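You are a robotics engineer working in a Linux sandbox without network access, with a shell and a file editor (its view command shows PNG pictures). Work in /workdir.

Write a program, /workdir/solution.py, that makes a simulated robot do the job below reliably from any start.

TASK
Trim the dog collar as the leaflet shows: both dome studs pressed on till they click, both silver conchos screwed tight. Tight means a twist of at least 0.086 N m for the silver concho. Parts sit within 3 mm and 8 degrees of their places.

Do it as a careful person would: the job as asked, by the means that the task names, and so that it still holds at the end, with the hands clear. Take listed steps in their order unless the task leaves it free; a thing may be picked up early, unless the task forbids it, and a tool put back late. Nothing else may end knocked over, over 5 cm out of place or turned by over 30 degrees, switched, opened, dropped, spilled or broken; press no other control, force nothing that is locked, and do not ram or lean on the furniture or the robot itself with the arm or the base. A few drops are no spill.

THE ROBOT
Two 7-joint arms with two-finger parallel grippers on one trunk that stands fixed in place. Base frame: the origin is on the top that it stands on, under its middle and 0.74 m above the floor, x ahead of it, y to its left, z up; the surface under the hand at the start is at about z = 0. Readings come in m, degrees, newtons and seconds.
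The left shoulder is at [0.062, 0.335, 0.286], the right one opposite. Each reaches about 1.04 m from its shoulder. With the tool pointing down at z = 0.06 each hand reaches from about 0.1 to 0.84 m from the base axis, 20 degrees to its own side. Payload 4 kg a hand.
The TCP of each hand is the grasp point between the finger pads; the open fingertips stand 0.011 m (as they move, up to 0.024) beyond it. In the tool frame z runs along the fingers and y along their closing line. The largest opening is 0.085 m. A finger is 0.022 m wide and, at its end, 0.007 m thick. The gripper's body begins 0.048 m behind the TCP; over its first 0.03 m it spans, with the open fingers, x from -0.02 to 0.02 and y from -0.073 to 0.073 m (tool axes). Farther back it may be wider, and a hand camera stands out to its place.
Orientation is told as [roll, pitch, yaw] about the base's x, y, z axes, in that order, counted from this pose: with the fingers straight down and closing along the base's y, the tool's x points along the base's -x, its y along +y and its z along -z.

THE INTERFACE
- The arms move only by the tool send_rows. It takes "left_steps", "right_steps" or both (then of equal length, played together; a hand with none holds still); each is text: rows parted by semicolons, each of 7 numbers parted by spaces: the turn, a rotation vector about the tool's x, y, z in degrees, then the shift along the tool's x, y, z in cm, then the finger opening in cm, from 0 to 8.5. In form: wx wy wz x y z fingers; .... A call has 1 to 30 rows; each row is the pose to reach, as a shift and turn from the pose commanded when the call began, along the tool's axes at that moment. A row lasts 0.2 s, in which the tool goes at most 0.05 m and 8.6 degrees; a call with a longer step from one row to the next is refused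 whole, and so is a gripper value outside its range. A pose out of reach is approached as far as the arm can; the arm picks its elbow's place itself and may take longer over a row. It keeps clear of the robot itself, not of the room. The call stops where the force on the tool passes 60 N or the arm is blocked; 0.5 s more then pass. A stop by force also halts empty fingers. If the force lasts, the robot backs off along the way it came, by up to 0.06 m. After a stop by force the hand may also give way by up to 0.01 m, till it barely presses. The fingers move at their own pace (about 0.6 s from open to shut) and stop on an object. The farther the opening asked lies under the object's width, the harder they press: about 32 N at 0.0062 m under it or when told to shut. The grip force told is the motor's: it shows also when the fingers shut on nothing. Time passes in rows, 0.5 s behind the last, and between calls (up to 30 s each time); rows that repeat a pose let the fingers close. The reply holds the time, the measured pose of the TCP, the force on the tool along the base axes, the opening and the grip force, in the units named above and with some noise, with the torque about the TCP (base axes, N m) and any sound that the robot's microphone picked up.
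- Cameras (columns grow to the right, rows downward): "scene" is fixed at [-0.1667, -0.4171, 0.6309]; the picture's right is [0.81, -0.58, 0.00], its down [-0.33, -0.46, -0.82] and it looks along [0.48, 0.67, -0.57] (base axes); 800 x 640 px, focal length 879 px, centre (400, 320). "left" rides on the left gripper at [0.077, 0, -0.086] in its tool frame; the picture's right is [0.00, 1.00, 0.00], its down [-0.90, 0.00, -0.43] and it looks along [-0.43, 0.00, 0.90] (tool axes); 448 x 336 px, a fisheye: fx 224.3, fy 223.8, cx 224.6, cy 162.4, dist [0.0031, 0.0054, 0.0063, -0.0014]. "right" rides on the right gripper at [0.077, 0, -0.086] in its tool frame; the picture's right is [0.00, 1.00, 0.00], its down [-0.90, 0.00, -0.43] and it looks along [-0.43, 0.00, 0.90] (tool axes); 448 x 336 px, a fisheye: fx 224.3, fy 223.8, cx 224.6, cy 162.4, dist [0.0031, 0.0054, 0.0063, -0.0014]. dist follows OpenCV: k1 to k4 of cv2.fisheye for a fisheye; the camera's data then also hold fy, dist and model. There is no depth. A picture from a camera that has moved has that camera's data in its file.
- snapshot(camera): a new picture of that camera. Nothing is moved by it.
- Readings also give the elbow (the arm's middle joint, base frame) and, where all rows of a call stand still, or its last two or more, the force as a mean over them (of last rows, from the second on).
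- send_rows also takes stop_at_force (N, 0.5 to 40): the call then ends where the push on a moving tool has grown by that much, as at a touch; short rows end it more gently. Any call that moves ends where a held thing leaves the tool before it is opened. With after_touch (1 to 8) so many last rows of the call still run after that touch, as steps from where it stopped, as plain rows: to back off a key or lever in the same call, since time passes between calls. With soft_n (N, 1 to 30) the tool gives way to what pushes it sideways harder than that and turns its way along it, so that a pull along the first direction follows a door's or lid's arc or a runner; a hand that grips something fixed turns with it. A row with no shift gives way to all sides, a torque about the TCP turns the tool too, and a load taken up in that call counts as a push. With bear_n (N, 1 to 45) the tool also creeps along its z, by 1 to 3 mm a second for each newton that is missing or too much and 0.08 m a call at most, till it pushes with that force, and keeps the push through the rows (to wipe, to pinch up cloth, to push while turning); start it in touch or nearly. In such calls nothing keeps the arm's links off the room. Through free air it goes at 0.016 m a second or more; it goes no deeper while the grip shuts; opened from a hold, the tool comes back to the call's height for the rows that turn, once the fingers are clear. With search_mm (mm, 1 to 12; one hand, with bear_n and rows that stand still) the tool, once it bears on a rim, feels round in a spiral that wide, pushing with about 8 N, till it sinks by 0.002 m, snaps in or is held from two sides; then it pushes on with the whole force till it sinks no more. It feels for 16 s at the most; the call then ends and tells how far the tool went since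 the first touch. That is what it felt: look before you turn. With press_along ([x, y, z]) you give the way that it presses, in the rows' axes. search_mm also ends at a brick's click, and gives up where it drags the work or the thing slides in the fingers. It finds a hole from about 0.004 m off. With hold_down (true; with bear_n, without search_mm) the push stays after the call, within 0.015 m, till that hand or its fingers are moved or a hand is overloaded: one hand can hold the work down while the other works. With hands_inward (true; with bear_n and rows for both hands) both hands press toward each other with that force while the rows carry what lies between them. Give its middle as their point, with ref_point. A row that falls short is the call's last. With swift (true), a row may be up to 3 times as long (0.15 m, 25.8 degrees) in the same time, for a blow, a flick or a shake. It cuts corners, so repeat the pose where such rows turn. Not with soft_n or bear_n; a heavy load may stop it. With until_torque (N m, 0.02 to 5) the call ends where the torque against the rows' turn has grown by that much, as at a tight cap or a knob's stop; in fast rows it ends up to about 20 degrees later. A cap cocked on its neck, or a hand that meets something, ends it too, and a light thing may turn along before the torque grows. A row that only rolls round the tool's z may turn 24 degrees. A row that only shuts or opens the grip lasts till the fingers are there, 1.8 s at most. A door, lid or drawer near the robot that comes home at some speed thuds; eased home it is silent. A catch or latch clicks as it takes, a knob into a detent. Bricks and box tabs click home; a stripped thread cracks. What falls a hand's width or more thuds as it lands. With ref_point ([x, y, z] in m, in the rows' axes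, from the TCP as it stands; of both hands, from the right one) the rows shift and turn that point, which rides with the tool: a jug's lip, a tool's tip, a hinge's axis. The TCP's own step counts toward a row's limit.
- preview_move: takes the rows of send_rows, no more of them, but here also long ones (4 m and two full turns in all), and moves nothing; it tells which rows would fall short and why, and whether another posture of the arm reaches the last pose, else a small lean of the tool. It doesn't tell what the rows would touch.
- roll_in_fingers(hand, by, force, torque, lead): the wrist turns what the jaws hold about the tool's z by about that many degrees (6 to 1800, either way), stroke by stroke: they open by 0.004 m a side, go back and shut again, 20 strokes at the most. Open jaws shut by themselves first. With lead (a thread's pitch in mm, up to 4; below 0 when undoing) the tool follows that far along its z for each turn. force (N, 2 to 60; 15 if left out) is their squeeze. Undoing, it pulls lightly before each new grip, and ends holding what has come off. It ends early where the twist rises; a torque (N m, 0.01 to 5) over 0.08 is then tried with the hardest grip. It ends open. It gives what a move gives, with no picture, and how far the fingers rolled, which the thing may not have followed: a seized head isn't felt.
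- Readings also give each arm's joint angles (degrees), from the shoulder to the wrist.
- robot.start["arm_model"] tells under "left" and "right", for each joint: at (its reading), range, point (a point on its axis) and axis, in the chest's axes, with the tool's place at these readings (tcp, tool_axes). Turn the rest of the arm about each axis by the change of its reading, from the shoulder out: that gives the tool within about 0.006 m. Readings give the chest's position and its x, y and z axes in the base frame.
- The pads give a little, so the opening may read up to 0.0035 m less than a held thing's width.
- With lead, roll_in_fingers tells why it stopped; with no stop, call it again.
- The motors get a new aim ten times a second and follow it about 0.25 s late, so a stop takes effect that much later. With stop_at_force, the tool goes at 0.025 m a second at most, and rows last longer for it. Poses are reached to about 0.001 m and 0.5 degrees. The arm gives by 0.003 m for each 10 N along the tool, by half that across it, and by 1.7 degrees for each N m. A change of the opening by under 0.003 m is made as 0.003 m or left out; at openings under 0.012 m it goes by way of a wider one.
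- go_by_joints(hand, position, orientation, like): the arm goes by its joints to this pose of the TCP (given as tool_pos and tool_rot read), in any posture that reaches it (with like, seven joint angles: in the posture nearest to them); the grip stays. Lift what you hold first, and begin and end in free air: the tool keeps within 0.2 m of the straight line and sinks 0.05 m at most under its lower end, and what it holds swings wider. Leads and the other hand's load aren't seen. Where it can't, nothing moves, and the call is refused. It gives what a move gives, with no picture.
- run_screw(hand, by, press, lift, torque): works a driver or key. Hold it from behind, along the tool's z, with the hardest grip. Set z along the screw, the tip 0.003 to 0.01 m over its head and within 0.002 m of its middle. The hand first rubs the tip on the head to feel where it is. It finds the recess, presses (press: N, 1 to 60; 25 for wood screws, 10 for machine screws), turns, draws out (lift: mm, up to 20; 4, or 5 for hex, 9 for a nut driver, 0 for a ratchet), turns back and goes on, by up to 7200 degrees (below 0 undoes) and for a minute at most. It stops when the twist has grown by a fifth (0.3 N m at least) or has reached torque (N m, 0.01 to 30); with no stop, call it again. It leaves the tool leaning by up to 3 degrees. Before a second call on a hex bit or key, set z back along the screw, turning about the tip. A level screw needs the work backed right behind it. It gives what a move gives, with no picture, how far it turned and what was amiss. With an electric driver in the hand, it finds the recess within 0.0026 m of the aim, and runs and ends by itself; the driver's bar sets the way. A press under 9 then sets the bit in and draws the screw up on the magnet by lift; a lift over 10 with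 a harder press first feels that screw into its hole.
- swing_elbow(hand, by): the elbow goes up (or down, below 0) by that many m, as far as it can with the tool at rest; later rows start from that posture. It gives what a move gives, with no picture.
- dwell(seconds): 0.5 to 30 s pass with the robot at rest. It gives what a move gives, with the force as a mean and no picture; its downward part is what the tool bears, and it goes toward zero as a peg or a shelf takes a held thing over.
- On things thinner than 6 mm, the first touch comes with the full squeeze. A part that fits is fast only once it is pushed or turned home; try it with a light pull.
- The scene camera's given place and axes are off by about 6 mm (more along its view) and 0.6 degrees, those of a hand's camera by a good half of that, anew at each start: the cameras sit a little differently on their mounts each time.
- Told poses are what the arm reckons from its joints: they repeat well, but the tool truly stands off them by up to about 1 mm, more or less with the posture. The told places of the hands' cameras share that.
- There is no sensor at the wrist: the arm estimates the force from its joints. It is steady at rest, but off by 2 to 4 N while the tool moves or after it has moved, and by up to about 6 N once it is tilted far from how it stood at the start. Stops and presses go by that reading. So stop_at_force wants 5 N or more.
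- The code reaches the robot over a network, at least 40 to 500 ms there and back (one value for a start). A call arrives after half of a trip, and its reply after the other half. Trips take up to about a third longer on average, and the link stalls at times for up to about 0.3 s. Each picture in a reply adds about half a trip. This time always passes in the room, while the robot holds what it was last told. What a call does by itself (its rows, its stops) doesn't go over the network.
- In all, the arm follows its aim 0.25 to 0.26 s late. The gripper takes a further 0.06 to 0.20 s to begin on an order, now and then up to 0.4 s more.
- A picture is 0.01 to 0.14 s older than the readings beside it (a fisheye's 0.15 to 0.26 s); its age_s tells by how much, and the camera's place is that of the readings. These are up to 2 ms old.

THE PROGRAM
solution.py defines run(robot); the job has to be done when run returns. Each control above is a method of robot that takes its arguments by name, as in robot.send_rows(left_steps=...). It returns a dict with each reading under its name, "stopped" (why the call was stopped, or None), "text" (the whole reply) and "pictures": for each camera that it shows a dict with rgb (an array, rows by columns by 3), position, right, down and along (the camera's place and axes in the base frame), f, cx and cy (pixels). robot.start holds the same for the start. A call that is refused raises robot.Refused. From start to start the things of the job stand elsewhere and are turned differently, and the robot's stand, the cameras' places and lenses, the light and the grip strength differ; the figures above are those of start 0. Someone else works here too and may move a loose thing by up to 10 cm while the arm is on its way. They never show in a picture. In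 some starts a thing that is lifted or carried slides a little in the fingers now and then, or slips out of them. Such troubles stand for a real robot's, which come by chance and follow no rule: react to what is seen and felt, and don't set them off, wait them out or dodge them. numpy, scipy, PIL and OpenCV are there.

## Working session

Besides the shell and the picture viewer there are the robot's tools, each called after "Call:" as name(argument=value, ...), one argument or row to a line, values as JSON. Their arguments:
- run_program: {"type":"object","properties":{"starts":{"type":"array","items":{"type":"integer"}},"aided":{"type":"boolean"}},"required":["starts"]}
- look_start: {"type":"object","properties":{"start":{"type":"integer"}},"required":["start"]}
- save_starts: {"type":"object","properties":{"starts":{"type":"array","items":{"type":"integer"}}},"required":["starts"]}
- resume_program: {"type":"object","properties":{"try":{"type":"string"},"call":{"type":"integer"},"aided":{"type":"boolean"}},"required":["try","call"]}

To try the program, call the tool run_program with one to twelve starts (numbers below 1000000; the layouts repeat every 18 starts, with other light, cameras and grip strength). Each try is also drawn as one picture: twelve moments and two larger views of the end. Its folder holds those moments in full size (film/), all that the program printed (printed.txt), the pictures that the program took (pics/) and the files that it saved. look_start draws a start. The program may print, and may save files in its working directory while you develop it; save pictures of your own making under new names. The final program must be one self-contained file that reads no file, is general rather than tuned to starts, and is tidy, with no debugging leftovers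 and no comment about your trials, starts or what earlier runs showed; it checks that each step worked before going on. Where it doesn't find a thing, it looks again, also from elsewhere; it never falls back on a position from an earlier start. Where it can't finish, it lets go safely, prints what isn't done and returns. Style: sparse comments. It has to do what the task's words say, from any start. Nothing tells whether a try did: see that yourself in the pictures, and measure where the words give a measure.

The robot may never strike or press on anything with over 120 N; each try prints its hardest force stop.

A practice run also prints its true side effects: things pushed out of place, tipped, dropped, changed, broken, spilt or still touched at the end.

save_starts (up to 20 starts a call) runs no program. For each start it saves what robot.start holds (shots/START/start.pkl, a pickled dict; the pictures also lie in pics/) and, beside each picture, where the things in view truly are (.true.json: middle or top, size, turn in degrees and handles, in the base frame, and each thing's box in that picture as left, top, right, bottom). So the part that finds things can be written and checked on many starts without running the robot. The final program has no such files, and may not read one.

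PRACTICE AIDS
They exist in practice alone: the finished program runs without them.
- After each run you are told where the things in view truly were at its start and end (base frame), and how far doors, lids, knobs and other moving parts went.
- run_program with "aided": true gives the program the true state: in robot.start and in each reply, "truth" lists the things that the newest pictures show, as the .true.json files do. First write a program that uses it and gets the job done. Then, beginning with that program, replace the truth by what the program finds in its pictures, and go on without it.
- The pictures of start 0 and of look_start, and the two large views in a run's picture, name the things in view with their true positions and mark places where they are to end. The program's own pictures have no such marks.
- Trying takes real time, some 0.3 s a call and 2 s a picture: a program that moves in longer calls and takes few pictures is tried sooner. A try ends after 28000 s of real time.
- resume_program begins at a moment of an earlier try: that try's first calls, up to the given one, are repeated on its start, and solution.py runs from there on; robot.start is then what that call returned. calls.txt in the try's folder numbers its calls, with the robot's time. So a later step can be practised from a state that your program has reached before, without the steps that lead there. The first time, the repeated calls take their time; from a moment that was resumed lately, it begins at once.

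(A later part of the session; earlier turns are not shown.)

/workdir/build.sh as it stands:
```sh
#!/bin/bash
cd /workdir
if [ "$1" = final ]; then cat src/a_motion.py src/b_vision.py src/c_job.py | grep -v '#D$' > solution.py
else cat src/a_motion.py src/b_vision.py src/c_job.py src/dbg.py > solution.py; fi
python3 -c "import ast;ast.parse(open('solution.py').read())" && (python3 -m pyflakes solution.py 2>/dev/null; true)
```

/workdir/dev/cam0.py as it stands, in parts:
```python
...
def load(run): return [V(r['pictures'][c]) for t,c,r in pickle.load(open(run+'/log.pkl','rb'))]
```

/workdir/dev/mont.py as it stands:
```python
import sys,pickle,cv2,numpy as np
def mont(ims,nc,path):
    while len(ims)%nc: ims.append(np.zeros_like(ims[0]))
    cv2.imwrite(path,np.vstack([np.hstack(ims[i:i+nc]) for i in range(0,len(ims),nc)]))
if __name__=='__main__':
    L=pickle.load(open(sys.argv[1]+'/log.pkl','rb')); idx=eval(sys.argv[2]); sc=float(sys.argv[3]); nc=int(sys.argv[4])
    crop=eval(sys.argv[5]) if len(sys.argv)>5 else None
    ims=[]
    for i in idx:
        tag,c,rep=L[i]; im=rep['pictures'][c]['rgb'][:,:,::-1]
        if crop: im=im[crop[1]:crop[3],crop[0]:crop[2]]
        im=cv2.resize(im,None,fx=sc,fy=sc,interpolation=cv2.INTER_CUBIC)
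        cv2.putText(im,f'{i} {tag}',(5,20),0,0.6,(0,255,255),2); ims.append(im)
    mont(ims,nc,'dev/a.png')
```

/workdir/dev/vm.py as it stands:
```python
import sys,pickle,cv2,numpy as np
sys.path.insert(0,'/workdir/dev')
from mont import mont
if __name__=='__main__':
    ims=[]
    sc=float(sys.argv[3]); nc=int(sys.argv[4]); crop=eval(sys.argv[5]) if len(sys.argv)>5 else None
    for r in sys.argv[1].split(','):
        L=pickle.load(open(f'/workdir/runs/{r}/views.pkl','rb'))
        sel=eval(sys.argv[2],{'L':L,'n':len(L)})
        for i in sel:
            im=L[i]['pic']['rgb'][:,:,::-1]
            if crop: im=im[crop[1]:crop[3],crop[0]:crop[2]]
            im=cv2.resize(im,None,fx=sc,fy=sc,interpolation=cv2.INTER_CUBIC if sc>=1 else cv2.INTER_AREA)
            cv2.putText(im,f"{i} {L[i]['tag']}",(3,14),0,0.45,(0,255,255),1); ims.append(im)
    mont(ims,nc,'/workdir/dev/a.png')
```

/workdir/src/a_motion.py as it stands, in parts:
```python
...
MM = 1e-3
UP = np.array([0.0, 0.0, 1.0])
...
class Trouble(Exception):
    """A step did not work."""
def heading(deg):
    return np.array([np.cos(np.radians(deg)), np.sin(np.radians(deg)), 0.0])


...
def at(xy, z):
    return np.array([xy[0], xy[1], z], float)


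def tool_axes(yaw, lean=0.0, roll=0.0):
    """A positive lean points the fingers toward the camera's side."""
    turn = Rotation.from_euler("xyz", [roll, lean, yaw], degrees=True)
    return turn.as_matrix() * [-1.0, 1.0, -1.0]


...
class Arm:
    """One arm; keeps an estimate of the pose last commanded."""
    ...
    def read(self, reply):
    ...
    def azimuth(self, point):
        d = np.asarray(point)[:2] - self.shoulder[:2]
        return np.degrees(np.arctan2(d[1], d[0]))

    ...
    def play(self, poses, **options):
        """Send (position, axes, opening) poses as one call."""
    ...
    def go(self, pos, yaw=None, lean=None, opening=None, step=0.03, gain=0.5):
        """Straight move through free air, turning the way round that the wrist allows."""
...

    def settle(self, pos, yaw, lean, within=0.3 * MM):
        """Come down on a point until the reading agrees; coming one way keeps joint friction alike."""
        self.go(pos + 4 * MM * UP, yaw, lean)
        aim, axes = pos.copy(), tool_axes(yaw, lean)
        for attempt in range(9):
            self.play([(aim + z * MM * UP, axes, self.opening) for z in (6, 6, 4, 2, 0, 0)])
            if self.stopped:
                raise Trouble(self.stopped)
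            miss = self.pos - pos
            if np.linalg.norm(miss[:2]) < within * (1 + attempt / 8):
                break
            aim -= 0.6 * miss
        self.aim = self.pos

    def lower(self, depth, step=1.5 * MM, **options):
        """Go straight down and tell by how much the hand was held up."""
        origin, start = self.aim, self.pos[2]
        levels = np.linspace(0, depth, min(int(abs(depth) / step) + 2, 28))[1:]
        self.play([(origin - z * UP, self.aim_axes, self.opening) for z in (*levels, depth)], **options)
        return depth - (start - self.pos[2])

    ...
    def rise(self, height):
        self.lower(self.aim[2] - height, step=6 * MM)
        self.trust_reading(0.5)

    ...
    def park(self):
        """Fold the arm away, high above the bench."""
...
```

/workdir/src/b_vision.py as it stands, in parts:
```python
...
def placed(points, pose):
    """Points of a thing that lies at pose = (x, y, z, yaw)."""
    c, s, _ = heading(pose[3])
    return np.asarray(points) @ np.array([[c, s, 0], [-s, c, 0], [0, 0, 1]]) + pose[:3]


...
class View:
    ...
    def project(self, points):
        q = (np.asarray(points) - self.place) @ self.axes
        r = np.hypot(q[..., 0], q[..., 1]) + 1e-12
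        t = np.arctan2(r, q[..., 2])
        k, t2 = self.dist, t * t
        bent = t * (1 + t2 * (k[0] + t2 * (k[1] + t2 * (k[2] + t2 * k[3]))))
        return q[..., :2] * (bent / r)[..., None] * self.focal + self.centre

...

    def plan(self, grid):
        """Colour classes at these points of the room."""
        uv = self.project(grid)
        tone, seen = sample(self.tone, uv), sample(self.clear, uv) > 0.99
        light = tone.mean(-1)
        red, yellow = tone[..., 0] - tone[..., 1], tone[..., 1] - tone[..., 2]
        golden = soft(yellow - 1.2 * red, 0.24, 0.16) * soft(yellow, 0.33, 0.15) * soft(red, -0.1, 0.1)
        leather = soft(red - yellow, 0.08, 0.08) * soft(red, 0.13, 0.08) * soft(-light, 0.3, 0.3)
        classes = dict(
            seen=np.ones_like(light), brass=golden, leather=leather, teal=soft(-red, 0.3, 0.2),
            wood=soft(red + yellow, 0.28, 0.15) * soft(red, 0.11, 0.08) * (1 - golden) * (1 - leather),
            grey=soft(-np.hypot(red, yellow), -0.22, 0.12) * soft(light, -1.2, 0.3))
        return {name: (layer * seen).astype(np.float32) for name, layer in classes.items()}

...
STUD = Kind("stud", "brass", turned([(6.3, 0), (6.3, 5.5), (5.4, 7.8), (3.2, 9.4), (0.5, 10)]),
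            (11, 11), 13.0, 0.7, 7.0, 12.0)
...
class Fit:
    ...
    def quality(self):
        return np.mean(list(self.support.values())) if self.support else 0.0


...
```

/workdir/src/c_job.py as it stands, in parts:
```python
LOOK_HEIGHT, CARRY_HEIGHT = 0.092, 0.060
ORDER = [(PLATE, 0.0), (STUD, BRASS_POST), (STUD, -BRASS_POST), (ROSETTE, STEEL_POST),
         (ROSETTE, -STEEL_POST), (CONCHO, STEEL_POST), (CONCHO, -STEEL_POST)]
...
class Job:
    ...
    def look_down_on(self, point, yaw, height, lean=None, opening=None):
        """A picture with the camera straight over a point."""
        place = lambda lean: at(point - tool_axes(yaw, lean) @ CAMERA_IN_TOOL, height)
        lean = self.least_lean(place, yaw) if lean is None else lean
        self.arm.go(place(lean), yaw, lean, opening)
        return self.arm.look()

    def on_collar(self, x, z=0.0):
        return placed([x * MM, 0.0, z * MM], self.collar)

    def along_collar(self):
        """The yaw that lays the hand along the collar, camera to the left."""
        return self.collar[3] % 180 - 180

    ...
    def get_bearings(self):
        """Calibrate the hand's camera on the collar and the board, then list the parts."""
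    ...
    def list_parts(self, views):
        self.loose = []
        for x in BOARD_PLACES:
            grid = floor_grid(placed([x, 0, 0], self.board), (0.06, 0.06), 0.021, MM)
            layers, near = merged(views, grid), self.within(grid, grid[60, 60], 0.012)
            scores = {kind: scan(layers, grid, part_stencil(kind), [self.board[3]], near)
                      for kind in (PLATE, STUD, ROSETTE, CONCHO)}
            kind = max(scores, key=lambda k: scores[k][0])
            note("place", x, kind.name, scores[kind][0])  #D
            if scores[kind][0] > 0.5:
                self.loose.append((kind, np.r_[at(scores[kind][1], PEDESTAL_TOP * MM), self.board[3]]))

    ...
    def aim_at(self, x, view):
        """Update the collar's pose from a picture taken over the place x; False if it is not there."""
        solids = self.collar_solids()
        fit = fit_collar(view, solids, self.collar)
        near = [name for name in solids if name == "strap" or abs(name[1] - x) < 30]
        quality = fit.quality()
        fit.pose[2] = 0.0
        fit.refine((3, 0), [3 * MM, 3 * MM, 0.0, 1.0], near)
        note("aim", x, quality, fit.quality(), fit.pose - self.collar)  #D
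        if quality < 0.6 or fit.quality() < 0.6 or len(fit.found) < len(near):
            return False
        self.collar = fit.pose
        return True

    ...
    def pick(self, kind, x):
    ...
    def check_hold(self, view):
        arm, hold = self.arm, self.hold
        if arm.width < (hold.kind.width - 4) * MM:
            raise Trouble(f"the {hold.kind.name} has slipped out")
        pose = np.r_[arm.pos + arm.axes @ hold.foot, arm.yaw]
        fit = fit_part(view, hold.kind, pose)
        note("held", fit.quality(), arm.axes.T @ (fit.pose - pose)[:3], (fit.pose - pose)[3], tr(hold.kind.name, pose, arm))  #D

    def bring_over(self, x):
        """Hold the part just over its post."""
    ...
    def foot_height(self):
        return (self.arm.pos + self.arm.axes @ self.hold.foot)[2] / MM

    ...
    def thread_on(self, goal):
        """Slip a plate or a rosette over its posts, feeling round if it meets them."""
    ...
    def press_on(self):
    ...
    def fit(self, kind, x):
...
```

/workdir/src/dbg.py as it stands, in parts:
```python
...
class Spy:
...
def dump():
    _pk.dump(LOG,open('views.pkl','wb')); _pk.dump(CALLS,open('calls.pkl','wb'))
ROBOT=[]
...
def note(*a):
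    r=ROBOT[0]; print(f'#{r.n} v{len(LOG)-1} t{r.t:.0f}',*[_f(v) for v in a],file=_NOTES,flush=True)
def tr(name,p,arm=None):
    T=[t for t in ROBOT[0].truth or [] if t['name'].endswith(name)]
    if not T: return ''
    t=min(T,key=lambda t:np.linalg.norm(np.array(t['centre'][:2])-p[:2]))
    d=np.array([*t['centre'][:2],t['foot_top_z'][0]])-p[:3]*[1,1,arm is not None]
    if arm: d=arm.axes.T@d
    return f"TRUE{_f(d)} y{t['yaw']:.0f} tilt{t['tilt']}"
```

```bash
cd /workdir && ls runs runs/015* && cat runs/015*/notes.txt && ls start0/pics && cat runs/015*/calls.txt | head -50
```

```text
runs:
002_start19
003_start13
004_start13
005_start13
006_start13
007_start13
008_start13
009_start13
010_start13
011_start13
012_start0
012_start1
012_start8
013_start0
014_start1
014_start16
014_start2
014_start7
015_start13

runs/015_start13:
calls.pkl
calls.txt
film
film.png
notes.txt
pics
printed.txt
solution.py
views.pkl
#6 v1 t14 survey 0.63 [296.0 144.0 0 -97.5] 0.51 [408.0 94.0 0 -88.0]
#22 v9 t44 ends [np.float64(0.21), np.float64(0.85)]
#22 v9 t44 mount [-2.47 1.4 -2.25] [0.14 0.02 -0.06] 0.14 [292.0 115.5 0 82.4] [411.8 91.8 0 -88.2] [2.17 1.18 2.48 0.23]
#22 v9 t44 place -0.19 rosette 0.92
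#22 v9 t44 place -0.13 concho 0.94
#22 v9 t44 place -0.0745 stud 0.92
#22 v9 t44 place 0.0025 plate 0.98
#22 v9 t44 place 0.0795 stud 0.92
#22 v9 t44 place 0.14 rosette 0.92
#22 v9 t44 place 0.20 concho 0.52
#25 v10 t50 part plate 0.98 1.00 [411.3 89.1 17.0 -88.1] [-0.52 0.83 0 0.02] TRUE[0.69 -1.13 17.0] y-88 tilt0
#29 v11 t58 hover 0.0000 1.00 [-0.31 0.09 0 -0.1]
#33 v11 t65 grip [0.3 -0 22.7] 0.0220 33.50 [-0.21 0.37 0]
#39 v12 t76 held 0.88 [0.44 -0.37 0] 0.24 TRUE[0.38 0.06 0.1] y82 tilt0
#39 v12 t76 aim 0.0000 0.52 0.82 [0.41 -0.66 0 0.02]
000_left.json
000_left.png
000_right.json
000_right.png
000_scene.json
000_scene.png
1 2.6 s send_rows
2 9.2 s go_by_joints
3 11.1 s send_rows
4 11.4 s snapshot
5 13.8 s send_rows
6 14.1 s snapshot
7 17.4 s send_rows
8 17.7 s snapshot
9 21.1 s send_rows
10 21.4 s snapshot
11 25.0 s send_rows
12 25.3 s snapshot
13 29.1 s send_rows
14 29.4 s snapshot
15 32.2 s send_rows
16 32.5 s snapshot
17 35.4 s send_rows
18 35.6 s snapshot
19 40.9 s send_rows
20 41.1 s snapshot
21 43.6 s send_rows
22 43.9 s snapshot
23 46.9 s send_rows
24 50.0 s send_rows
25 50.2 s snapshot
26 53.8 s send_rows
27 57.2 s send_rows
28 58.5 s send_rows
29 58.8 s snapshot
30 60.0 s send_rows
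31 62.0 s send_rows
32 63.5 s send_rows
33 64.9 s send_rows
34 66.8 s send_rows
35 68.3 s send_rows
36 69.7 s send_rows
37 72.8 s send_rows
38 76.0 s send_rows
39 76.2 s snapshot
```

View /workdir/start0/pics/000_scene.png

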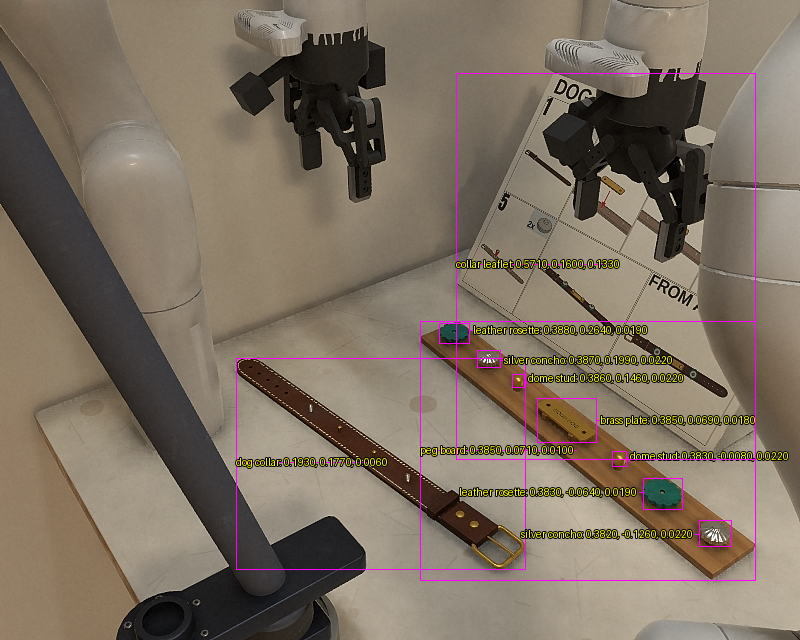

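```bash
cd /workdir && python3 - <<'E'
import re
p='src/b_vision.py'; s=open(p).read()
s=s.replace('''    def plan(self, grid):
''','''    def hide(self, corners):
        """Leave out what a convex solid covers."""
        cover = np.zeros(self.clear.shape, np.uint8)
        cv2.fillConvexPoly(cover, cv2.convexHull(np.round(self.project(corners)).astype(np.int32)), 1)
        self.clear = self.clear * (1 - cv2.dilate(cover, np.ones((9, 9), np.uint8)))

    def plan(self, grid):
''')
open(p,'w').write(s)
p='src/c_job.py'; s=open(p).read()
s=s.replace('''(fit.pose - pose)[3], tr(hold.kind.name, pose, arm))  #D
''','''(fit.pose - pose)[3], tr(hold.kind.name, pose, arm))  #D
        view.hide(placed(hold.kind.solid, fit.pose))
''')
s=s.replace("if scores[kind][0] > 0.5:","if scores[kind][0] > 0.4:")
s=s.replace('''note("aim", x, quality, fit.quality(), fit.pose - self.collar)''','''note("aim", x, quality, {k: round(float(v), 2) for k, v in fit.support.items()}, fit.pose - self.collar)''')
s=s.replace("if quality < 0.6 or fit.quality() < 0.6 or len(fit.found) < len(near):","if quality < 0.4 or fit.quality() < 0.5:")
open(p,'w').write(s)
E
./build.sh
```

```text
(no output)
```

Call:
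run_program(
  starts=[13],
  aided=true,
)

```text
start 13: the program ran to its end; ended at 181 s after 106 calls; force stops 0; side effects: collar stud1 is still touched; picture: runs/016_start13/film.png
truly, at the start (base frame, m): dog collar middle [0.293, 0.111, 0.006], turned 82.0 degrees; brass plate middle [0.412, 0.088, 0.018], turned -88.0 degrees; leather rosette middle [0.406, 0.283, 0.019], turned -88.0 degrees; leather rosette middle [0.416, -0.045, 0.019], turned -88.0 degrees; silver concho middle [0.408, 0.218, 0.022], turned 92.0 degrees; dome stud middle [0.41, 0.165, 0.022], turned 92.0 degrees; silver concho middle [0.418, -0.107, 0.022], turned 92.0 degrees; dome stud middle [0.415, 0.011, 0.022], turned 92.0 degrees; collar leaflet middle [0.584, 0.081, 0.133], turned -91.0 degrees; peg board middle [0.412, 0.09, 0.01], turned -88.0 degrees; maul head middle [0.42, -0.295, 0.031], turned -90.0 degrees; leather ring middle [0.33, -0.24, 0.006], turned -90.0 degrees; leather ring middle [0.26, -0.24, 0.006], turned -90.0 degrees; leather ring middle [0.33, -0.31, 0.006], turned -90.0 degrees; leather ring middle [0.26, -0.31, 0.006], turned -90.0 degrees
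truly, at the end (base frame, m): dog collar middle [0.291, 0.111, 0.006], turned 83.0 degrees; brass plate middle [0.291, 0.114, 0.006], turned 83.0 degrees; leather rosette middle [0.406, 0.283, 0.019], turned -88.0 degrees; leather rosette middle [0.416, -0.045, 0.019], turned -88.0 degrees; silver concho middle [0.408, 0.218, 0.022], turned 92.0 degrees; dome stud middle [0.295, 0.141, 0.012], turned 83.0 degrees; silver concho middle [0.418, -0.107, 0.022], turned 92.0 degrees; dome stud middle [0.287, 0.086, 0.017], turned 82.0 degrees; peg board middle [0.412, 0.09, 0.01], turned -88.0 degrees; collar leaflet middle [0.584, 0.081, 0.133], turned -91.0 degrees; leather ring middle [0.26, -0.24, 0.006], turned -90.0 degrees; leather ring middle [0.33, -0.24, 0.006], turned -90.0 degrees; leather ring middle [0.26, -0.31, 0.006], turned -90.0 degrees; leather ring middle [0.33, -0.31, 0.006], turned -90.0 degrees; maul head middle [0.42, -0.295, 0.031], turned -90.0 degrees
Not done: the stud does not go over the post
```

```bash
cd /workdir && tail -n +11 runs/016*/notes.txt; python3 dev/vm.py 016_start13 "range(12,n)" 1.5 3 "(110,60,340,260)"
```

```text
#25 v10 t49 part plate 0.98 1.00 [411.3 88.7 17.0 -88.1] [-0.5 -0.53 0 0.01] TRUE[0.72 -0.74 17.0] y-88 tilt0
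#29 v11 t58 hover 0.0000 0.99 [-0.1 0.38 0 -0.08]
#33 v11 t64 grip [0.41 0 22.8] 0.0220 33.70 [0.22 0.56 0.3]
#39 v12 t76 held 0.86 [-0.17 -0.42 0] 0.14 TRUE[0.32 0.84 0.6] y82 tilt0
#39 v12 t76 aim 0.0000 0.88 {'strap': 0.86, ('post', -27.0): 1.0, ('post', 27.0): 0.67} [0.18 -0.72 0 0.03]
#42 v13 t79 held 0.86 [-0.1 -0.43 0] 0.36 TRUE[0.1 0.67 -0.1] y82 tilt0
#42 v13 t79 over [0.18 0.97 1.52 0.04]
#52 v13 t98 settled [-0.68 0.15 -0.2] 0.0372
#53 v13 t100 thread [0 0 0] 0.0004 8.40 [0 -0.8 1.7]
#56 v13 t104 fitted plate 0.0000 TRUE[-0.14 -0.55 5] y82 tilt0 [60.7 42.6 -2.7 93.4 3 44.3 17.6]
#59 v14 t108 part stud 0.88 0.91 [408.7 165.8 17.0 -88.1] [-0.52 -0.41 0 0] TRUE[1.26 -0.82 17.0] y92 tilt0
#61 v15 t110 hover 0.0000 0.97 [0.45 -1.01 0 0]
#65 v15 t116 grip [0.13 -0 25.1] 0.0128 34.00 [0.06 -0.12 -0.16]
#69 v16 t122 held 0.93 [-1.22 0.86 -0] 0.0000 TRUE[-0.49 0.6 0.5] y83 tilt1
#69 v16 t122 aim 27.00 0.97 {'strap': 0.9, ('plate', 0.0): 1.0} [-0.47 0.53 0 0.14]
#72 v17 t125 held 0.96 [-1.39 -0.51 -0] 0.0000 TRUE[-0.72 0.47 -0] y83 tilt0
#72 v17 t125 over [0.35 -0.45 1.1 0.03]
#76 v17 t132 settled [-0.12 -0.23 0.7] -0.0036
#77 v17 t134 stud 0.0026 8.60 [0.6 -1.4 7.6] []
#78 v17 t137 bear 14 [295.7 142.5 33.6] [-0.1 -3.2 14.4] []
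#79 v17 t139 bear 26 [296.2 144.0 31.4] [-1.2 -5.5 26.1] ['heard: snap']
#82 v17 t145 fitted stud 27.00 TRUE[-1.14 -0.86 7] y83 tilt0 [61.6 45.1 -3.3 87.9 3.5 47.3 16.3]
#85 v18 t149 part stud 0.90 0.91 [414.2 12.2 17.0 -88.1] [-0.06 0.85 0 0] TRUE[0.76 -1.16 17.0] y92 tilt0
#87 v19 t151 hover 0.0000 1.00 [-0.41 0.35 0 0]
#94 v19 t163 grip [0.51 0 24.9] 0.0128 33.90 [-0.14 -0.46 -0.46]
#98 v20 t168 held 0.85 [-1.53 0.85 -0] 0.0000 TRUE[-1.03 0.92 0.5] y82 tilt0
#98 v20 t168 aim -27.00 0.98 {'strap': 0.96, ('plate', 0.0): 1.0} [-1.75 -1 0 0.22]
#101 v21 t171 held 0.96 [-1.48 -0.27 0] 0.0000 TRUE[-0.83 0.29 0.2] y82 tilt0
#101 v21 t171 over [0.19 0.09 0.07 -0.06]
#105 v21 t179 settled [0.13 -0.09 -0.5] -0.12
#106 v21 t181 stud 0.0061 12.10 [-1 -4.1 14.2] []
```

View /workdir/dev/a.png

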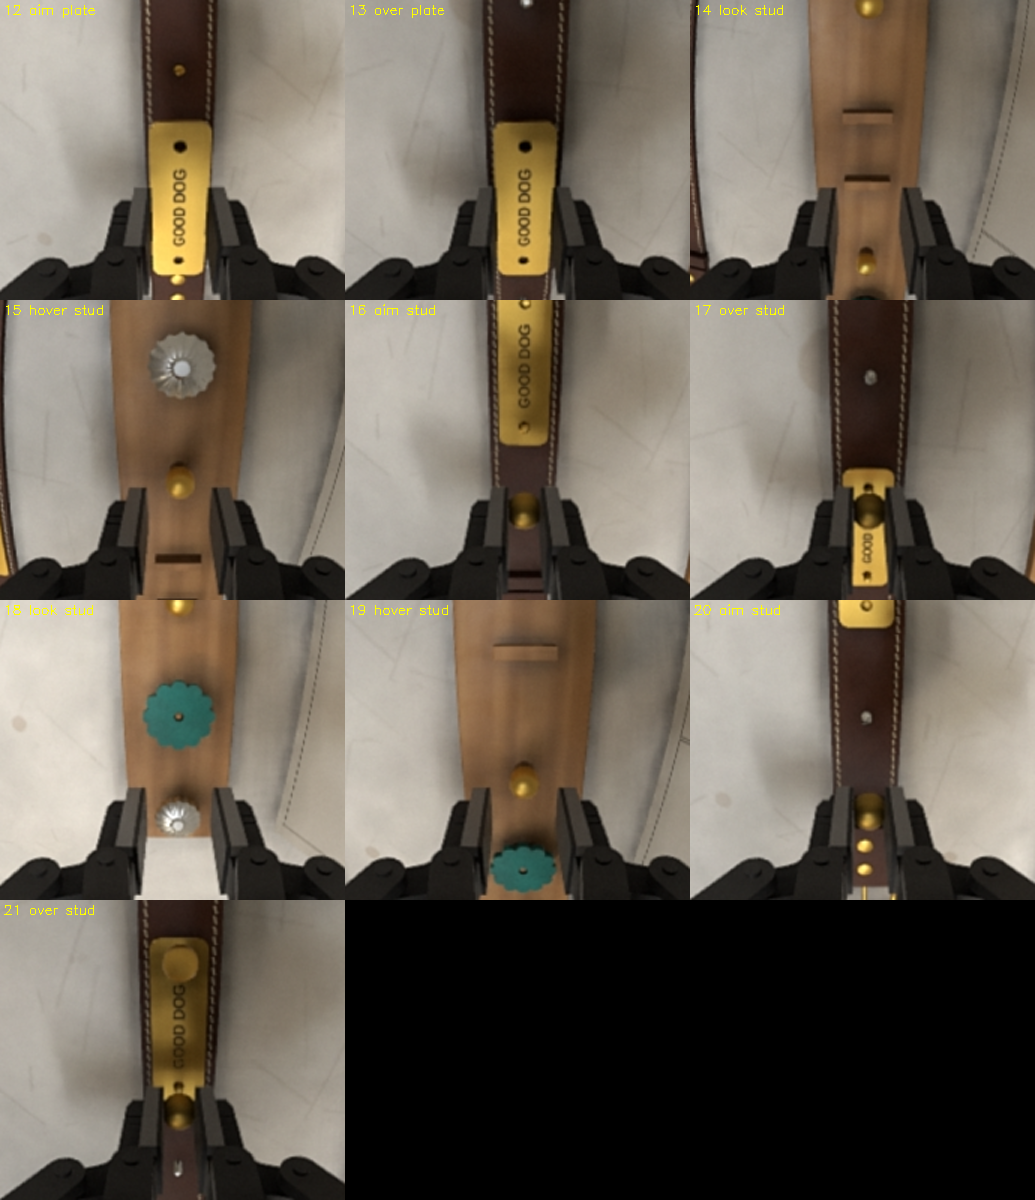

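```bash
cd /workdir && cat > dev/calls.py <<'E'
import sys,pickle,numpy as np
C=pickle.load(open(f'/workdir/runs/{sys.argv[1]}/calls.pkl','rb'))
a,b=int(sys.argv[2]),int(sys.argv[3])
for n,name,tag,kw,r in C:
    if a<=n<=b:
        if name=='snapshot': print(n,'snap',tag); continue
        rows=kw.get('right_steps','').split(';')
        last=' '.join(f'{float(v):.2f}' for v in rows[-1].split()) if rows[0] else ''
        print(n,f"t{r['time_s']:.0f}",name[:4],len(rows),last,{k:v for k,v in kw.items() if k not in('right_steps','press_along')},'->',np.round(np.array(r['right_tool_pos'])*1e3,1),r['right_tool_rot'],'F',r['right_force'],'Tz',r['right_torque'][2],'w',r['right_gripper_width'],r['stopped'] or '')
E
python3 dev/calls.py 016_start13 40 56; python3 dev/calls.py 016_start13 70 82;  python3 dev/calls.py 016_start13 87 106; python3 -c "
import pickle
C=pickle.load(open('runs/016_start13/calls.pkl','rb'))
print(C[-1][4]['text']); print(C[-6][4]['truth'][:2])"
```

```text
40 t78 send 4 -0.05 -0.10 -0.19 7.57 -0.01 0.03 0.00 {} -> [291.5 114.2  59.8] [-0.1, 0.2, -97.5] F [-0.4, -2.6, 1.1] Tz -0.01 w 0.022 
41 t79 send 2 -0.05 0.00 -0.00 -0.00 0.03 1.61 0.00 {} -> [292.3 113.5  43.7] [-0.1, 0.2, -97.5] F [-0.2, -0.9, 0.1] Tz 0.03 w 0.022 
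42 snap over plate
43 t80 send 2 -0.05 -0.15 0.03 0.03 -0.01 0.20 0.00 {} -> [292.3 113.5  41.6] [-0.1, 0.2, -97.5] F [-0.3, -0.8, 0.0] Tz 0.06 w 0.022 
44 t82 send 6 -0.05 -0.10 0.02 0.03 -0.01 0.39 0.00 {} -> [292.5 114.3  37.7] [0.3, 0.0, -97.5] F [-0.5, -0.9, 1.4] Tz 0.0 w 0.022 
45 t84 send 6 0.00 0.00 0.00 -0.01 -0.02 -0.01 0.00 {} -> [292.3 114.7  38.2] [0.3, 0.0, -97.5] F [0.4, -1.6, 1.7] Tz -0.09 w 0.022 
46 t86 send 6 0.00 0.00 0.00 -0.03 -0.01 0.02 0.00 {} -> [291.8 113.5  37.4] [0.3, 0.0, -97.5] F [0.6, 0.2, 1.3] Tz -0.01 w 0.022 
47 t88 send 6 0.00 0.00 0.00 0.04 0.01 -0.02 0.00 {} -> [292.4 114.6  37.7] [0.1, -0.3, -97.5] F [-0.4, -0.3, 1.9] Tz -0.09 w 0.022 
48 t90 send 6 0.00 0.00 0.00 -0.03 -0.02 -0.01 0.00 {} -> [291.7 114.9  38.2] [0.1, -0.3, -97.5] F [-0.5, -0.9, 2.1] Tz 0.01 w 0.022 
49 t92 send 6 0.00 0.00 0.00 -0.04 0.03 0.02 0.00 {} -> [292.3 113.7  37.5] [0.1, -0.3, -97.5] F [0.9, -1.0, 1.9] Tz -0.1 w 0.022 
50 t94 send 6 0.00 0.00 0.00 0.02 -0.02 -0.02 0.00 {} -> [291.1 114.3  37.6] [0.1, -0.3, -97.5] F [0.2, -0.7, 2.0] Tz -0.04 w 0.022 
51 t96 send 6 0.00 0.00 0.00 -0.00 0.06 -0.01 0.00 {} -> [292.8 113.8  38.3] [0.1, -0.3, -97.5] F [0.4, -0.3, 2.1] Tz -0.02 w 0.022 
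52 t98 send 6 0.00 0.00 0.00 0.01 -0.05 0.03 0.00 {} -> [291.4 114.3  37.6] [0.1, -0.3, -97.5] F [0.1, 0.0, 2.7] Tz 0.05 w 0.022 
53 t100 send 6 0.00 0.00 0.00 0.00 0.00 0.68 0.00 {} -> [291.9 114.3  31.2] [0.1, -0.3, -97.5] F [0.0, -0.8, 1.7] Tz -0.01 w 0.022 
54 t101 send 2 0.00 0.00 0.00 0.00 0.00 0.13 0.00 {} -> [291.8 114.2  30.1] [0.1, -0.3, -97.5] F [0.3, -1.2, 1.5] Tz -0.01 w 0.022 
55 t102 send 2 0.00 0.00 0.00 0.00 0.00 0.00 2.80 {} -> [291.9 114.2  30.2] [0.1, -0.3, -97.5] F [0.4, -1.2, 1.9] Tz -0.02 w 0.0281 
56 t104 send 7 0.00 0.00 0.00 0.00 0.00 -3.05 2.80 {} -> [292.  114.6  60.5] [0.1, -0.3, -97.5] F [0.6, -0.7, -1.1] Tz -0.19 w 0.0281 
70 t123 send 4 -0.15 0.10 -0.07 7.71 -0.05 0.02 0.00 {} -> [294.4 141.9  59.7] [0.0, 0.0, -97.4] F [1.5, -0.8, 0.3] Tz -0.02 w 0.0128 
71 t125 send 2 0.00 0.00 -0.00 -0.00 0.04 1.38 0.00 {} -> [295.6 141.6  46.1] [0.0, 0.1, -97.4] F [0.0, -1.4, 1.1] Tz -0.12 w 0.0128 
72 snap over stud
73 t126 send 2 0.00 -0.05 -0.00 0.00 -0.02 0.20 0.00 {} -> [295.5 141.7  43.5] [0.0, 0.1, -97.4] F [0.1, -1.3, 1.7] Tz 0.02 w 0.0128 
74 t128 send 6 0.00 -0.05 -0.00 -0.00 -0.02 0.37 0.00 {} -> [295.5 141.5  40.3] [0.0, 0.1, -97.4] F [1.9, -1.2, 1.5] Tz 0.04 w 0.0128 
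75 t130 send 6 0.00 0.00 0.00 0.01 -0.02 0.01 0.00 {} -> [295.5 141.8  40. ] [0.0, 0.1, -97.4] F [0.3, -0.3, 2.1] Tz 0.03 w 0.0128 
76 t132 send 6 0.00 0.00 0.00 -0.01 -0.02 -0.01 0.00 {} -> [295.  141.5  40.8] [0.0, 0.1, -97.4] F [0.3, 0.0, 2.6] Tz 0.0 w 0.0128 
77 t134 send 8 0.00 0.00 0.00 0.00 0.00 0.97 0.00 {} -> [295.5 142.3  33.7] [0.0, 0.2, -97.4] F [0.6, -1.4, 7.6] Tz -0.01 w 0.0128 
78 t137 send 8 0.00 0.00 0.00 0.00 0.00 0.00 0.00 {'bear_n': 14} -> [295.7 142.5  33.6] [0.1, 0.2, -97.4] F [-0.1, -3.2, 14.4] Tz -0.02 w 0.0128 
79 t139 send 8 0.00 0.00 0.00 0.00 0.00 0.00 0.00 {'bear_n': 26} -> [296.2 144.   31.4] [0.2, 0.5, -97.4] F [-1.2, -5.5, 26.1] Tz -0.05 w 0.0128 
80 t141 send 8 0.00 0.00 0.00 0.00 0.00 0.00 0.00 {'bear_n': 2} -> [294.7 142.1  31.6] [0.1, 0.2, -97.4] F [1.4, 2.0, 1.9] Tz -0.06 w 0.0128 
81 t143 send 2 0.00 0.00 0.00 0.00 0.00 0.00 2.10 {} -> [294.8 141.7  31.3] [0.2, -0.2, -97.4] F [1.7, 1.3, 3.1] Tz 0.01 w 0.0208 
82 t145 send 6 0.00 0.00 0.00 0.00 0.00 -2.93 2.10 {} -> [294.9 141.9  60.3] [0.2, -0.2, -97.4] F [-0.3, 0.1, -0.5] Tz -0.05 w 0.0208 
87 snap hover stud
88 t152 send 2 0.05 0.10 -0.09 0.02 0.02 1.37 2.60 {} -> [414.1  11.5  50.1] [0.1, -0.2, -88.3] F [0.8, -0.9, 1.6] Tz 0.1 w 0.026 
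89 t154 send 6 0.05 0.10 -0.09 0.03 0.01 0.38 2.60 {} -> [414.2  11.6  46.3] [-0.1, 0.1, -87.9] F [1.4, -1.4, 1.1] Tz -0.08 w 0.026 
90 t156 send 6 0.00 0.00 0.00 0.03 0.00 -0.01 2.60 {} -> [414.1  12.8  46.8] [-0.1, 0.1, -87.9] F [0.6, 0.1, 0.0] Tz 0.02 w 0.026 
91 t158 send 6 0.00 0.00 0.00 -0.04 0.01 0.02 2.60 {} -> [414.   12.8  46.3] [-0.1, 0.1, -87.9] F [0.6, -0.3, 0.3] Tz 0.03 w 0.026 
92 t160 send 6 0.00 0.00 0.00 -0.04 0.01 -0.01 2.60 {} -> [414.1  11.8  46.9] [-0.1, 0.1, -87.9] F [0.9, -1.0, 1.1] Tz -0.03 w 0.026 
93 t162 send 4 0.00 0.00 0.00 0.00 0.00 0.44 2.60 {} -> [414.1  11.6  41.9] [-0.1, 0.1, -87.9] F [1.4, -1.2, 1.6] Tz -0.02 w 0.026 
94 t163 send 2 0.00 0.00 0.00 0.00 0.00 0.00 0.00 {} -> [414.1  11.7  42. ] [-0.1, 0.1, -87.9] F [1.4, -1.3, 1.8] Tz -0.01 w 0.0128 
95 t165 send 6 0.00 0.00 0.00 0.00 0.00 -0.60 0.00 {} -> [414.5  12.1  48.5] [-0.1, 0.1, -87.9] F [0.8, -1.4, 0.9] Tz -0.11 w 0.0128 
96 t166 send 3 0.00 0.00 0.00 0.00 0.00 -1.15 0.00 {} -> [414.5  11.9  60.2] [-0.1, 0.1, -87.9] F [0.4, -1.7, 0.3] Tz -0.19 w 0.0128 
97 t168 send 6 -0.05 -0.05 9.38 0.48 -13.59 0.02 0.00 {} -> [278.1  11.6  59.4] [0.1, 0.1, -97.3] F [1.9, 0.7, -0.4] Tz -0.13 w 0.0128 
98 snap aim stud
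99 t170 send 4 0.05 -0.05 -0.17 7.55 -0.14 -0.02 0.00 {} -> [287.1  86.4  59.9] [0.0, 0.0, -97.3] F [1.0, -1.2, 0.8] Tz -0.05 w 0.0128 
100 t171 send 2 0.00 0.00 0.00 0.02 -0.03 1.40 0.00 {} -> [286.8  86.4  46.1] [-0.1, -0.1, -97.3] F [2.1, -1.1, 2.3] Tz -0.01 w 0.0128 
101 snap over stud
102 t173 send 2 -0.05 0.05 -0.09 0.02 -0.02 0.21 0.00 {} -> [285.9  87.3  44.2] [-0.1, -0.1, -97.3] F [2.6, -1.9, 2.0] Tz -0.04 w 0.0128 
103 t175 send 6 -0.05 0.05 -0.06 -0.02 0.03 0.41 0.00 {} -> [287.1  86.9  39.3] [-0.1, -0.1, -97.3] F [1.1, -1.2, 1.5] Tz -0.05 w 0.0128 
104 t177 send 6 0.00 0.00 0.00 -0.01 -0.04 -0.04 0.00 {} -> [286.   87.3  40.5] [0.0, -0.1, -97.3] F [1.2, -0.7, 2.7] Tz 0.01 w 0.0128 
105 t179 send 6 0.00 0.00 0.00 -0.03 0.03 0.04 0.00 {} -> [286.6  86.7  39.4] [0.0, -0.1, -97.3] F [1.9, -1.2, 2.0] Tz 0.13 w 0.0128 
106 t181 send 7 0.00 0.00 0.00 0.00 0.00 0.85 0.00 {} -> [286.6  86.8  37. ] [0.0, 0.0, -97.3] F [-1.0, -4.1, 14.2] Tz -0.01 w 0.0128 
time_s: 180.9
left_tool_pos: [0.5197, 0.3348, 0.7199]
left_tool_rot: [-0.3, 60.1, 179.8]
left_force: [-0.6, 1.9, -0.5]
left_torque: [0.15, -0.02, -0.3]
left_gripper_width: 0.0853
left_grip_force: 0.1
left_joint angles: [13.9, -10.2, 10.2, 66.5, 4.9, 63.5, -2.5]
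left_elbow: [-0.0101, 0.3531, 0.7]
right_tool_pos: [0.2866, 0.0868, 0.037]
right_tool_rot: [0.0, 0.0, -97.3]
right_force: [-1.0, -4.1, 14.2]
right_torque: [0.03, 0.1, -0.01]
right_gripper_width: 0.0128
right_grip_force: 33.4
right_joint angles: [59.5, 42.5, -2.8, 100.2, 3.1, 37.4, 18.7]
right_elbow: [0.2089, -0.0881, 0.5958]
right joints allow a turn about the tool's z of: [250.0, -210.0]
chest position: [-0.0, -0.0002, 0.2857]
chest axes: [[1.0, 0.0, 0.0001], [0.0, 1.0, 0.0], [-0.0001, 0.0, 1.0]]
[{'name': 'dog collar', 'centre': [0.291, 0.11, 0.006], 'size': [0.425, 0.046, 0.014], 'yaw': 83.0, 'tilt': 0, 'foot_top_z': [-0.001, 0.013]}, {'name': 'brass plate', 'centre': [0.291, 0.114, 0.006], 'size': [0.072, 0.022, 0.002], 'yaw': 83.0, 'tilt': 0, 'foot_top_z': [0.005, 0.007]}]
```

```bash
cd /workdir && cat > src/t_x.py <<'E'
def run(robot):
    robot = Spy(robot); ROBOT.append(robot)
    arm, idle = Arm(robot, "right"), Arm(robot, "left")
    idle.park()
    P=np.array([0.29,0.11,0.08]); arm.go(P,-97,0.0,0.0)
    phi=arm.azimuth(P); R,T=heading(phi),heading(phi+90); A=tool_axes(-97)
    base=arm.aim.copy(); A=arm.aim_axes
    def seq(name,paths):
        out=[]
        for path in paths:
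            arm.play([(base+(t*T+r*R+z*UP)*MM,A,0.0) for t,r,z in path])
            e=(arm.pos-arm.aim)*1e3
            out.append(f"{e@T:.1f},{e@R:.1f},{e[2]:.1f}")
        note(name,' '.join(out))
    seq('still',[[(0,0,0)]*2]*5)
    seq('tan+',[[(0.15*i,0,0)]*2 for i in range(1,9)])
    seq('tan-',[[(0.15*i,0,0)]*2 for i in range(7,-1,-1)])
    seq('rad+',[[(0,0.15*i,0)]*2 for i in range(1,9)])
    seq('rad-',[[(0,0.15*i,0)]*2 for i in range(7,-1,-1)])
    seq('updown',[[(0,0,z) for z in (6,6,4,2,0,0)]]*8)
    seq('diag',[[(-z/2,0,z) for z in (6,6,4,2,0,0)]]*8)
    seq('diag-',[[(z/2,0,z) for z in (6,6,4,2,0,0)]]*8)
    seq('diagslow',[[(-z/2,0,z) for z in (6,6,4,3,2,1.5,1,.6,.3,.1,0,0)]]*8)
    seq('down',[[(0,0,-0.5*i)]*2 for i in range(1,12)])
    seq('down2',[[(0,0,-5.5-2*i+1),(0,0,-5.5-2*i)] for i in range(1,9)])
    seq('wait',[[(0,0,-21.5)]*10]*4)
    dump()
E
cat src/a_motion.py src/b_vision.py src/t_x.py src/dbg.py > solution.py
```

```text
(no output)
```

Call:
run_program(
  starts=[13],
  aided=true,
)

```text
start 13: the program ran to its end; ended at 160 s after 95 calls; force stops 0; side effects: none; picture: runs/017_start13/film.png
truly, at the start (base frame, m): dog collar middle [0.293, 0.111, 0.006], turned 82.0 degrees; brass plate middle [0.412, 0.088, 0.018], turned -88.0 degrees; leather rosette middle [0.406, 0.283, 0.019], turned -88.0 degrees; leather rosette middle [0.416, -0.045, 0.019], turned -88.0 degrees; silver concho middle [0.408, 0.218, 0.022], turned 92.0 degrees; dome stud middle [0.41, 0.165, 0.022], turned 92.0 degrees; silver concho middle [0.418, -0.107, 0.022], turned 92.0 degrees; dome stud middle [0.415, 0.011, 0.022], turned 92.0 degrees; collar leaflet middle [0.584, 0.081, 0.133], turned -91.0 degrees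; peg board middle [0.412, 0.09, 0.01], turned -88.0 degrees; maul head middle [0.42, -0.295, 0.031], turned -90.0 degrees; leather ring middle [0.33, -0.24, 0.006], turned -90.0 degrees; leather ring middle [0.26, -0.24, 0.006], turned -90.0 degrees; leather ring middle [0.33, -0.31, 0.006], turned -90.0 degrees; leather ring middle [0.26, -0.31, 0.006], turned -90.0 degrees
truly, at the end (base frame, m): dog collar middle [0.293, 0.111, 0.006], turned 82.0 degrees; brass plate middle [0.412, 0.088, 0.018], turned -88.0 degrees; leather rosette middle [0.406, 0.283, 0.019], turned -88.0 degrees; leather rosette middle [0.416, -0.045, 0.019], turned -88.0 degrees; silver concho middle [0.408, 0.218, 0.022], turned 92.0 degrees; dome stud middle [0.41, 0.165, 0.022], turned 92.0 degrees; silver concho middle [0.418, -0.107, 0.022], turned 92.0 degrees; dome stud middle [0.415, 0.011, 0.022], turned 92.0 degrees; peg board middle [0.412, 0.09, 0.01], turned -88.0 degrees; collar leaflet middle [0.584, 0.081, 0.133], turned -91.0 degrees; leather ring middle [0.26, -0.24, 0.006], turned -90.0 degrees; leather ring middle [0.33, -0.24, 0.006], turned -90.0 degrees; leather ring middle [0.26, -0.31, 0.006], turned -90.0 degrees; leather ring middle [0.33, -0.31, 0.006], turned -90.0 degrees; maul head middle [0.42, -0.295, 0.031], turned -90.0 degrees
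```

```bash
cd /workdir && cat runs/017*/notes.txt
```

```text
#8 v-1 t18 still -0.5,-0.2,0.1 -0.4,-0.2,0.0 -0.4,-0.2,0.0 -0.5,-0.2,0.1 -0.4,-0.2,0.1
#16 v-1 t28 tan+ -0.7,-0.2,0.1 0.3,0.0,0.0 -0.0,-0.0,0.0 -0.2,-0.0,0.0 -0.3,-0.0,0.0 -0.5,-0.0,0.0 -0.6,-0.0,0.0 -0.8,-0.0,0.0
#24 v-1 t37 tan- -0.6,-0.0,0.0 -0.4,-0.0,0.0 -0.3,-0.0,0.0 -0.2,-0.0,0.0 -0.0,-0.0,0.0 0.1,-0.0,0.0 0.3,-0.0,0.0 0.4,-0.0,0.0
#32 v-1 t46 rad+ 0.4,-0.2,0.0 -0.5,-0.5,0.0 -0.5,-0.6,0.0 -0.5,-0.8,0.0 -0.5,0.2,-0.5 -0.5,0.1,-0.4 -0.5,-0.0,-0.4 -0.5,-0.2,-0.4
#40 v-1 t55 rad- -0.5,-0.0,-0.4 -0.5,0.1,-0.4 -0.5,0.2,-0.4 -0.5,0.3,-0.4 -0.5,0.6,-0.4 -0.5,-0.5,-0.3 -0.6,-0.2,-0.3 -0.6,-0.0,-0.3
#48 v-1 t71 updown 0.3,0.1,-0.7 0.2,0.2,-0.3 0.1,0.4,0.2 0.0,-0.1,0.0 -0.0,-0.0,0.2 0.1,-0.5,-0.7 0.0,0.3,-0.4 -0.0,0.4,-0.2
#56 v-1 t86 diag -0.3,-0.4,-0.5 0.1,-0.0,0.2 0.3,-0.3,-0.2 -0.4,-0.7,0.0 -0.5,-0.2,-0.5 -0.0,0.1,0.2 -0.5,-0.1,-0.2 -0.4,0.0,-0.2
#64 v-1 t102 diag- -0.2,-0.8,-0.7 -0.4,-0.2,-0.3 0.6,0.0,-0.1 0.4,0.3,0.3 0.4,0.2,0.3 0.4,-0.2,0.0 0.3,-0.0,-0.1 -0.1,-0.5,0.1
#72 v-1 t127 diagslow 0.5,-0.3,-0.3 0.2,-0.0,0.0 -0.2,0.3,-0.2 0.0,0.2,0.0 0.4,0.5,0.1 0.4,-0.4,0.3 -0.4,0.2,-0.3 -0.3,0.1,-0.5
#83 v-1 t140 down -0.3,0.3,0.1 -0.3,0.3,0.6 -0.4,0.3,-0.2 -0.4,0.4,0.4 -0.4,0.2,-0.2 -0.4,0.3,0.4 -0.4,0.2,-0.1 -0.3,0.3,0.4 -0.4,0.2,-0.4 -0.5,0.4,0.4 -0.6,0.3,-0.1
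#91 v-1 t149 down2 -0.4,-0.6,-0.8 -0.4,0.0,-0.9 -0.7,0.0,0.5 -0.4,0.0,0.2 -0.2,0.2,-0.5 -0.2,0.1,-0.5 -0.2,0.0,-0.4 -0.1,0.0,-0.6
#95 v-1 t160 wait -0.1,0.0,-0.4 -0.0,0.1,-0.4 -0.0,0.1,-0.4 -0.1,0.0,-0.4
```

```bash
cd /workdir && python3 - <<'E'
p='src/a_motion.py'; s=open(p).read()
a=s.index('    def settle('); b=s.index('    def lower(')
s=s[:a]+'''    def settle(self, pos, yaw, lean, within=0.3 * MM):
        """Come down on a point until the reading agrees; the joints stick and slip by chance."""
        self.go(pos + 4 * MM * UP, yaw, lean)
        axes, side, bias = tool_axes(yaw, lean), np.zeros(3), np.zeros(3)
        for attempt in range(10):
            self.play([(pos - bias + f * (4 * MM * UP + side), axes, self.opening) for f in (1, 1, 0.6, 0.3, 0, 0)])
            if self.stopped:
                raise Trouble(self.stopped)
            miss = at(self.pos - pos, 0.0)
            if np.linalg.norm(miss) < within * (1 + attempt / 10):
                break
            side = -1.5 * MM * miss / np.linalg.norm(miss)
            bias += 0.2 * miss
        self.aim = self.pos

'''+s[b:]
open(p,'w').write(s)
E
cat > src/t_x.py <<'E'
def run(robot):
    robot = Spy(robot); ROBOT.append(robot)
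    job=Job(robot); arm=job.arm; rng=np.random.default_rng(1)
    try:
        job.idle.park(); job.get_bearings()
        for kind,x in ORDER[:5]:
            job.pick(kind,x); goal=job.bring_over(x)
            dirty=False
            for k in range(14 if (kind,x) in (ORDER[0],ORDER[1],ORDER[4]) else 0):
                yaw=job.along_collar(); A=tool_axes(yaw)
                goal=job.on_collar(x,kind.post_top+2.5)-A@job.hold.foot
                off=A@np.r_[[(1.6,0),(-1.6,0),(0,1.6),(0,-1.6),(1.1,0),(-1.1,0),(0,1.1),(0,-1.1),(.6,0),(-.6,0),(0,.6),(0,-.6),(0,0),(0,0)][k],0]*MM
                arm.settle(goal+off,yaw,0.0)
                p0=arm.pos
                arm.lower((job.foot_height()-kind.post_top+3.2)*MM,1*MM)
                h=job.foot_height(); F=arm.force; p1=arm.pos
                arm.lower(-8*MM)
                shift=''
                if h<kind.post_top-1.2:
                    arm.rise(CARRY_HEIGHT); old=job.on_collar(x); oy=job.collar[3]
                    view=job.look_down_on(job.on_collar(x),yaw,CARRY_HEIGHT,0.0); job.check_hold(view); job.aim_at(x,view)
                    shift=np.r_[A.T@(job.on_collar(x)-old),job.collar[3]-oy]
                    arm.go(at(goal,CARRY_HEIGHT))
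                note('PROBE',kind.name,(A.T@(p0-goal))[:2],(A.T@(p1-goal))[:2],'h',h,'F',A.T@F/1e3,'shift',shift)
            goal=job.on_collar(x,kind.post_top+3)-tool_axes(job.along_collar())@job.hold.foot
            for off in ((0,0),(1,0),(-1,0),(0,1),(0,-1)):
                arm.settle(goal+tool_axes(job.along_collar())@np.r_[off,0]*MM,job.along_collar(),0.0)
                try:
                    job.press_on() if kind is STUD else job.thread_on(goal)
                    break
                except Trouble: arm.lower(-10*MM)
            job.fitted.append((kind,x))
    finally: dump()
E
cat src/a_motion.py src/b_vision.py src/c_job.py src/t_x.py src/dbg.py > solution.py
```

```text
(no output)
```

Call:
run_program(
  starts=[13],
  aided=true,
)

```text
start 13: the program crashed; ended at 75 s after 39 calls; force stops 0; side effects: collar plate is still touched; picture: runs/018_start13/film.png
truly, at the start (base frame, m): dog collar middle [0.293, 0.111, 0.006], turned 82.0 degrees; brass plate middle [0.412, 0.088, 0.018], turned -88.0 degrees; leather rosette middle [0.406, 0.283, 0.019], turned -88.0 degrees; leather rosette middle [0.416, -0.045, 0.019], turned -88.0 degrees; silver concho middle [0.408, 0.218, 0.022], turned 92.0 degrees; dome stud middle [0.41, 0.165, 0.022], turned 92.0 degrees; silver concho middle [0.418, -0.107, 0.022], turned 92.0 degrees; dome stud middle [0.415, 0.011, 0.022], turned 92.0 degrees; collar leaflet middle [0.584, 0.081, 0.133], turned -91.0 degrees; peg board middle [0.412, 0.09, 0.01], turned -88.0 degrees; maul head middle [0.42, -0.295, 0.031], turned -90.0 degrees; leather ring middle [0.33, -0.24, 0.006], turned -90.0 degrees; leather ring middle [0.26, -0.24, 0.006], turned -90.0 degrees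; leather ring middle [0.33, -0.31, 0.006], turned -90.0 degrees; leather ring middle [0.26, -0.31, 0.006], turned -90.0 degrees
truly, at the end (base frame, m): dog collar middle [0.293, 0.111, 0.006], turned 82.0 degrees; brass plate middle [0.282, 0.039, 0.038], turned 82.0 degrees; leather rosette middle [0.406, 0.283, 0.019], turned -88.0 degrees; leather rosette middle [0.416, -0.045, 0.019], turned -88.0 degrees; silver concho middle [0.408, 0.218, 0.022], turned 92.0 degrees; dome stud middle [0.41, 0.165, 0.022], turned 92.0 degrees; silver concho middle [0.418, -0.107, 0.022], turned 92.0 degrees; dome stud middle [0.415, 0.011, 0.022], turned 92.0 degrees; peg board middle [0.412, 0.09, 0.01], turned -88.0 degrees; leather ring middle [0.26, -0.24, 0.006], turned -90.0 degrees; leather ring middle [0.33, -0.24, 0.006], turned -90.0 degrees; collar leaflet middle [0.584, 0.081, 0.133], turned -91.0 degrees; leather ring middle [0.26, -0.31, 0.006], turned -90.0 degrees; leather ring middle [0.33, -0.31, 0.006], turned -90.0 degrees; maul head middle [0.42, -0.295, 0.031], turned -90.0 degrees
Traceback (most recent call last):
  File "solution.py", line 797, in run
    job.pick(kind,x); goal=job.bring_over(x)
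                           ~~~~~~~~~~~~~~^^^
  File "solution.py", line 680, in bring_over
    raise Trouble("the collar is not where it was")
<run_path>.Trouble: the collar is not where it was
```

```bash
cd /workdir && grep -E "PROBE|grip|stud |thread|bear" runs/018*/notes.txt | grep -v part; grep held runs/018*/notes.txt | cut -d' ' -f2,5-9 | tr '\n' ';'
```

```text
#22 v9 t42 place -0.0745 stud 0.92
#22 v9 t42 place 0.0795 stud 0.91
#33 v11 t64 grip [-0.26 0 22.6] 0.0220 33.70 [0.33 -0.29 0.1]
v12 0.89 [0.28 -0.42 0] 0.23;
```

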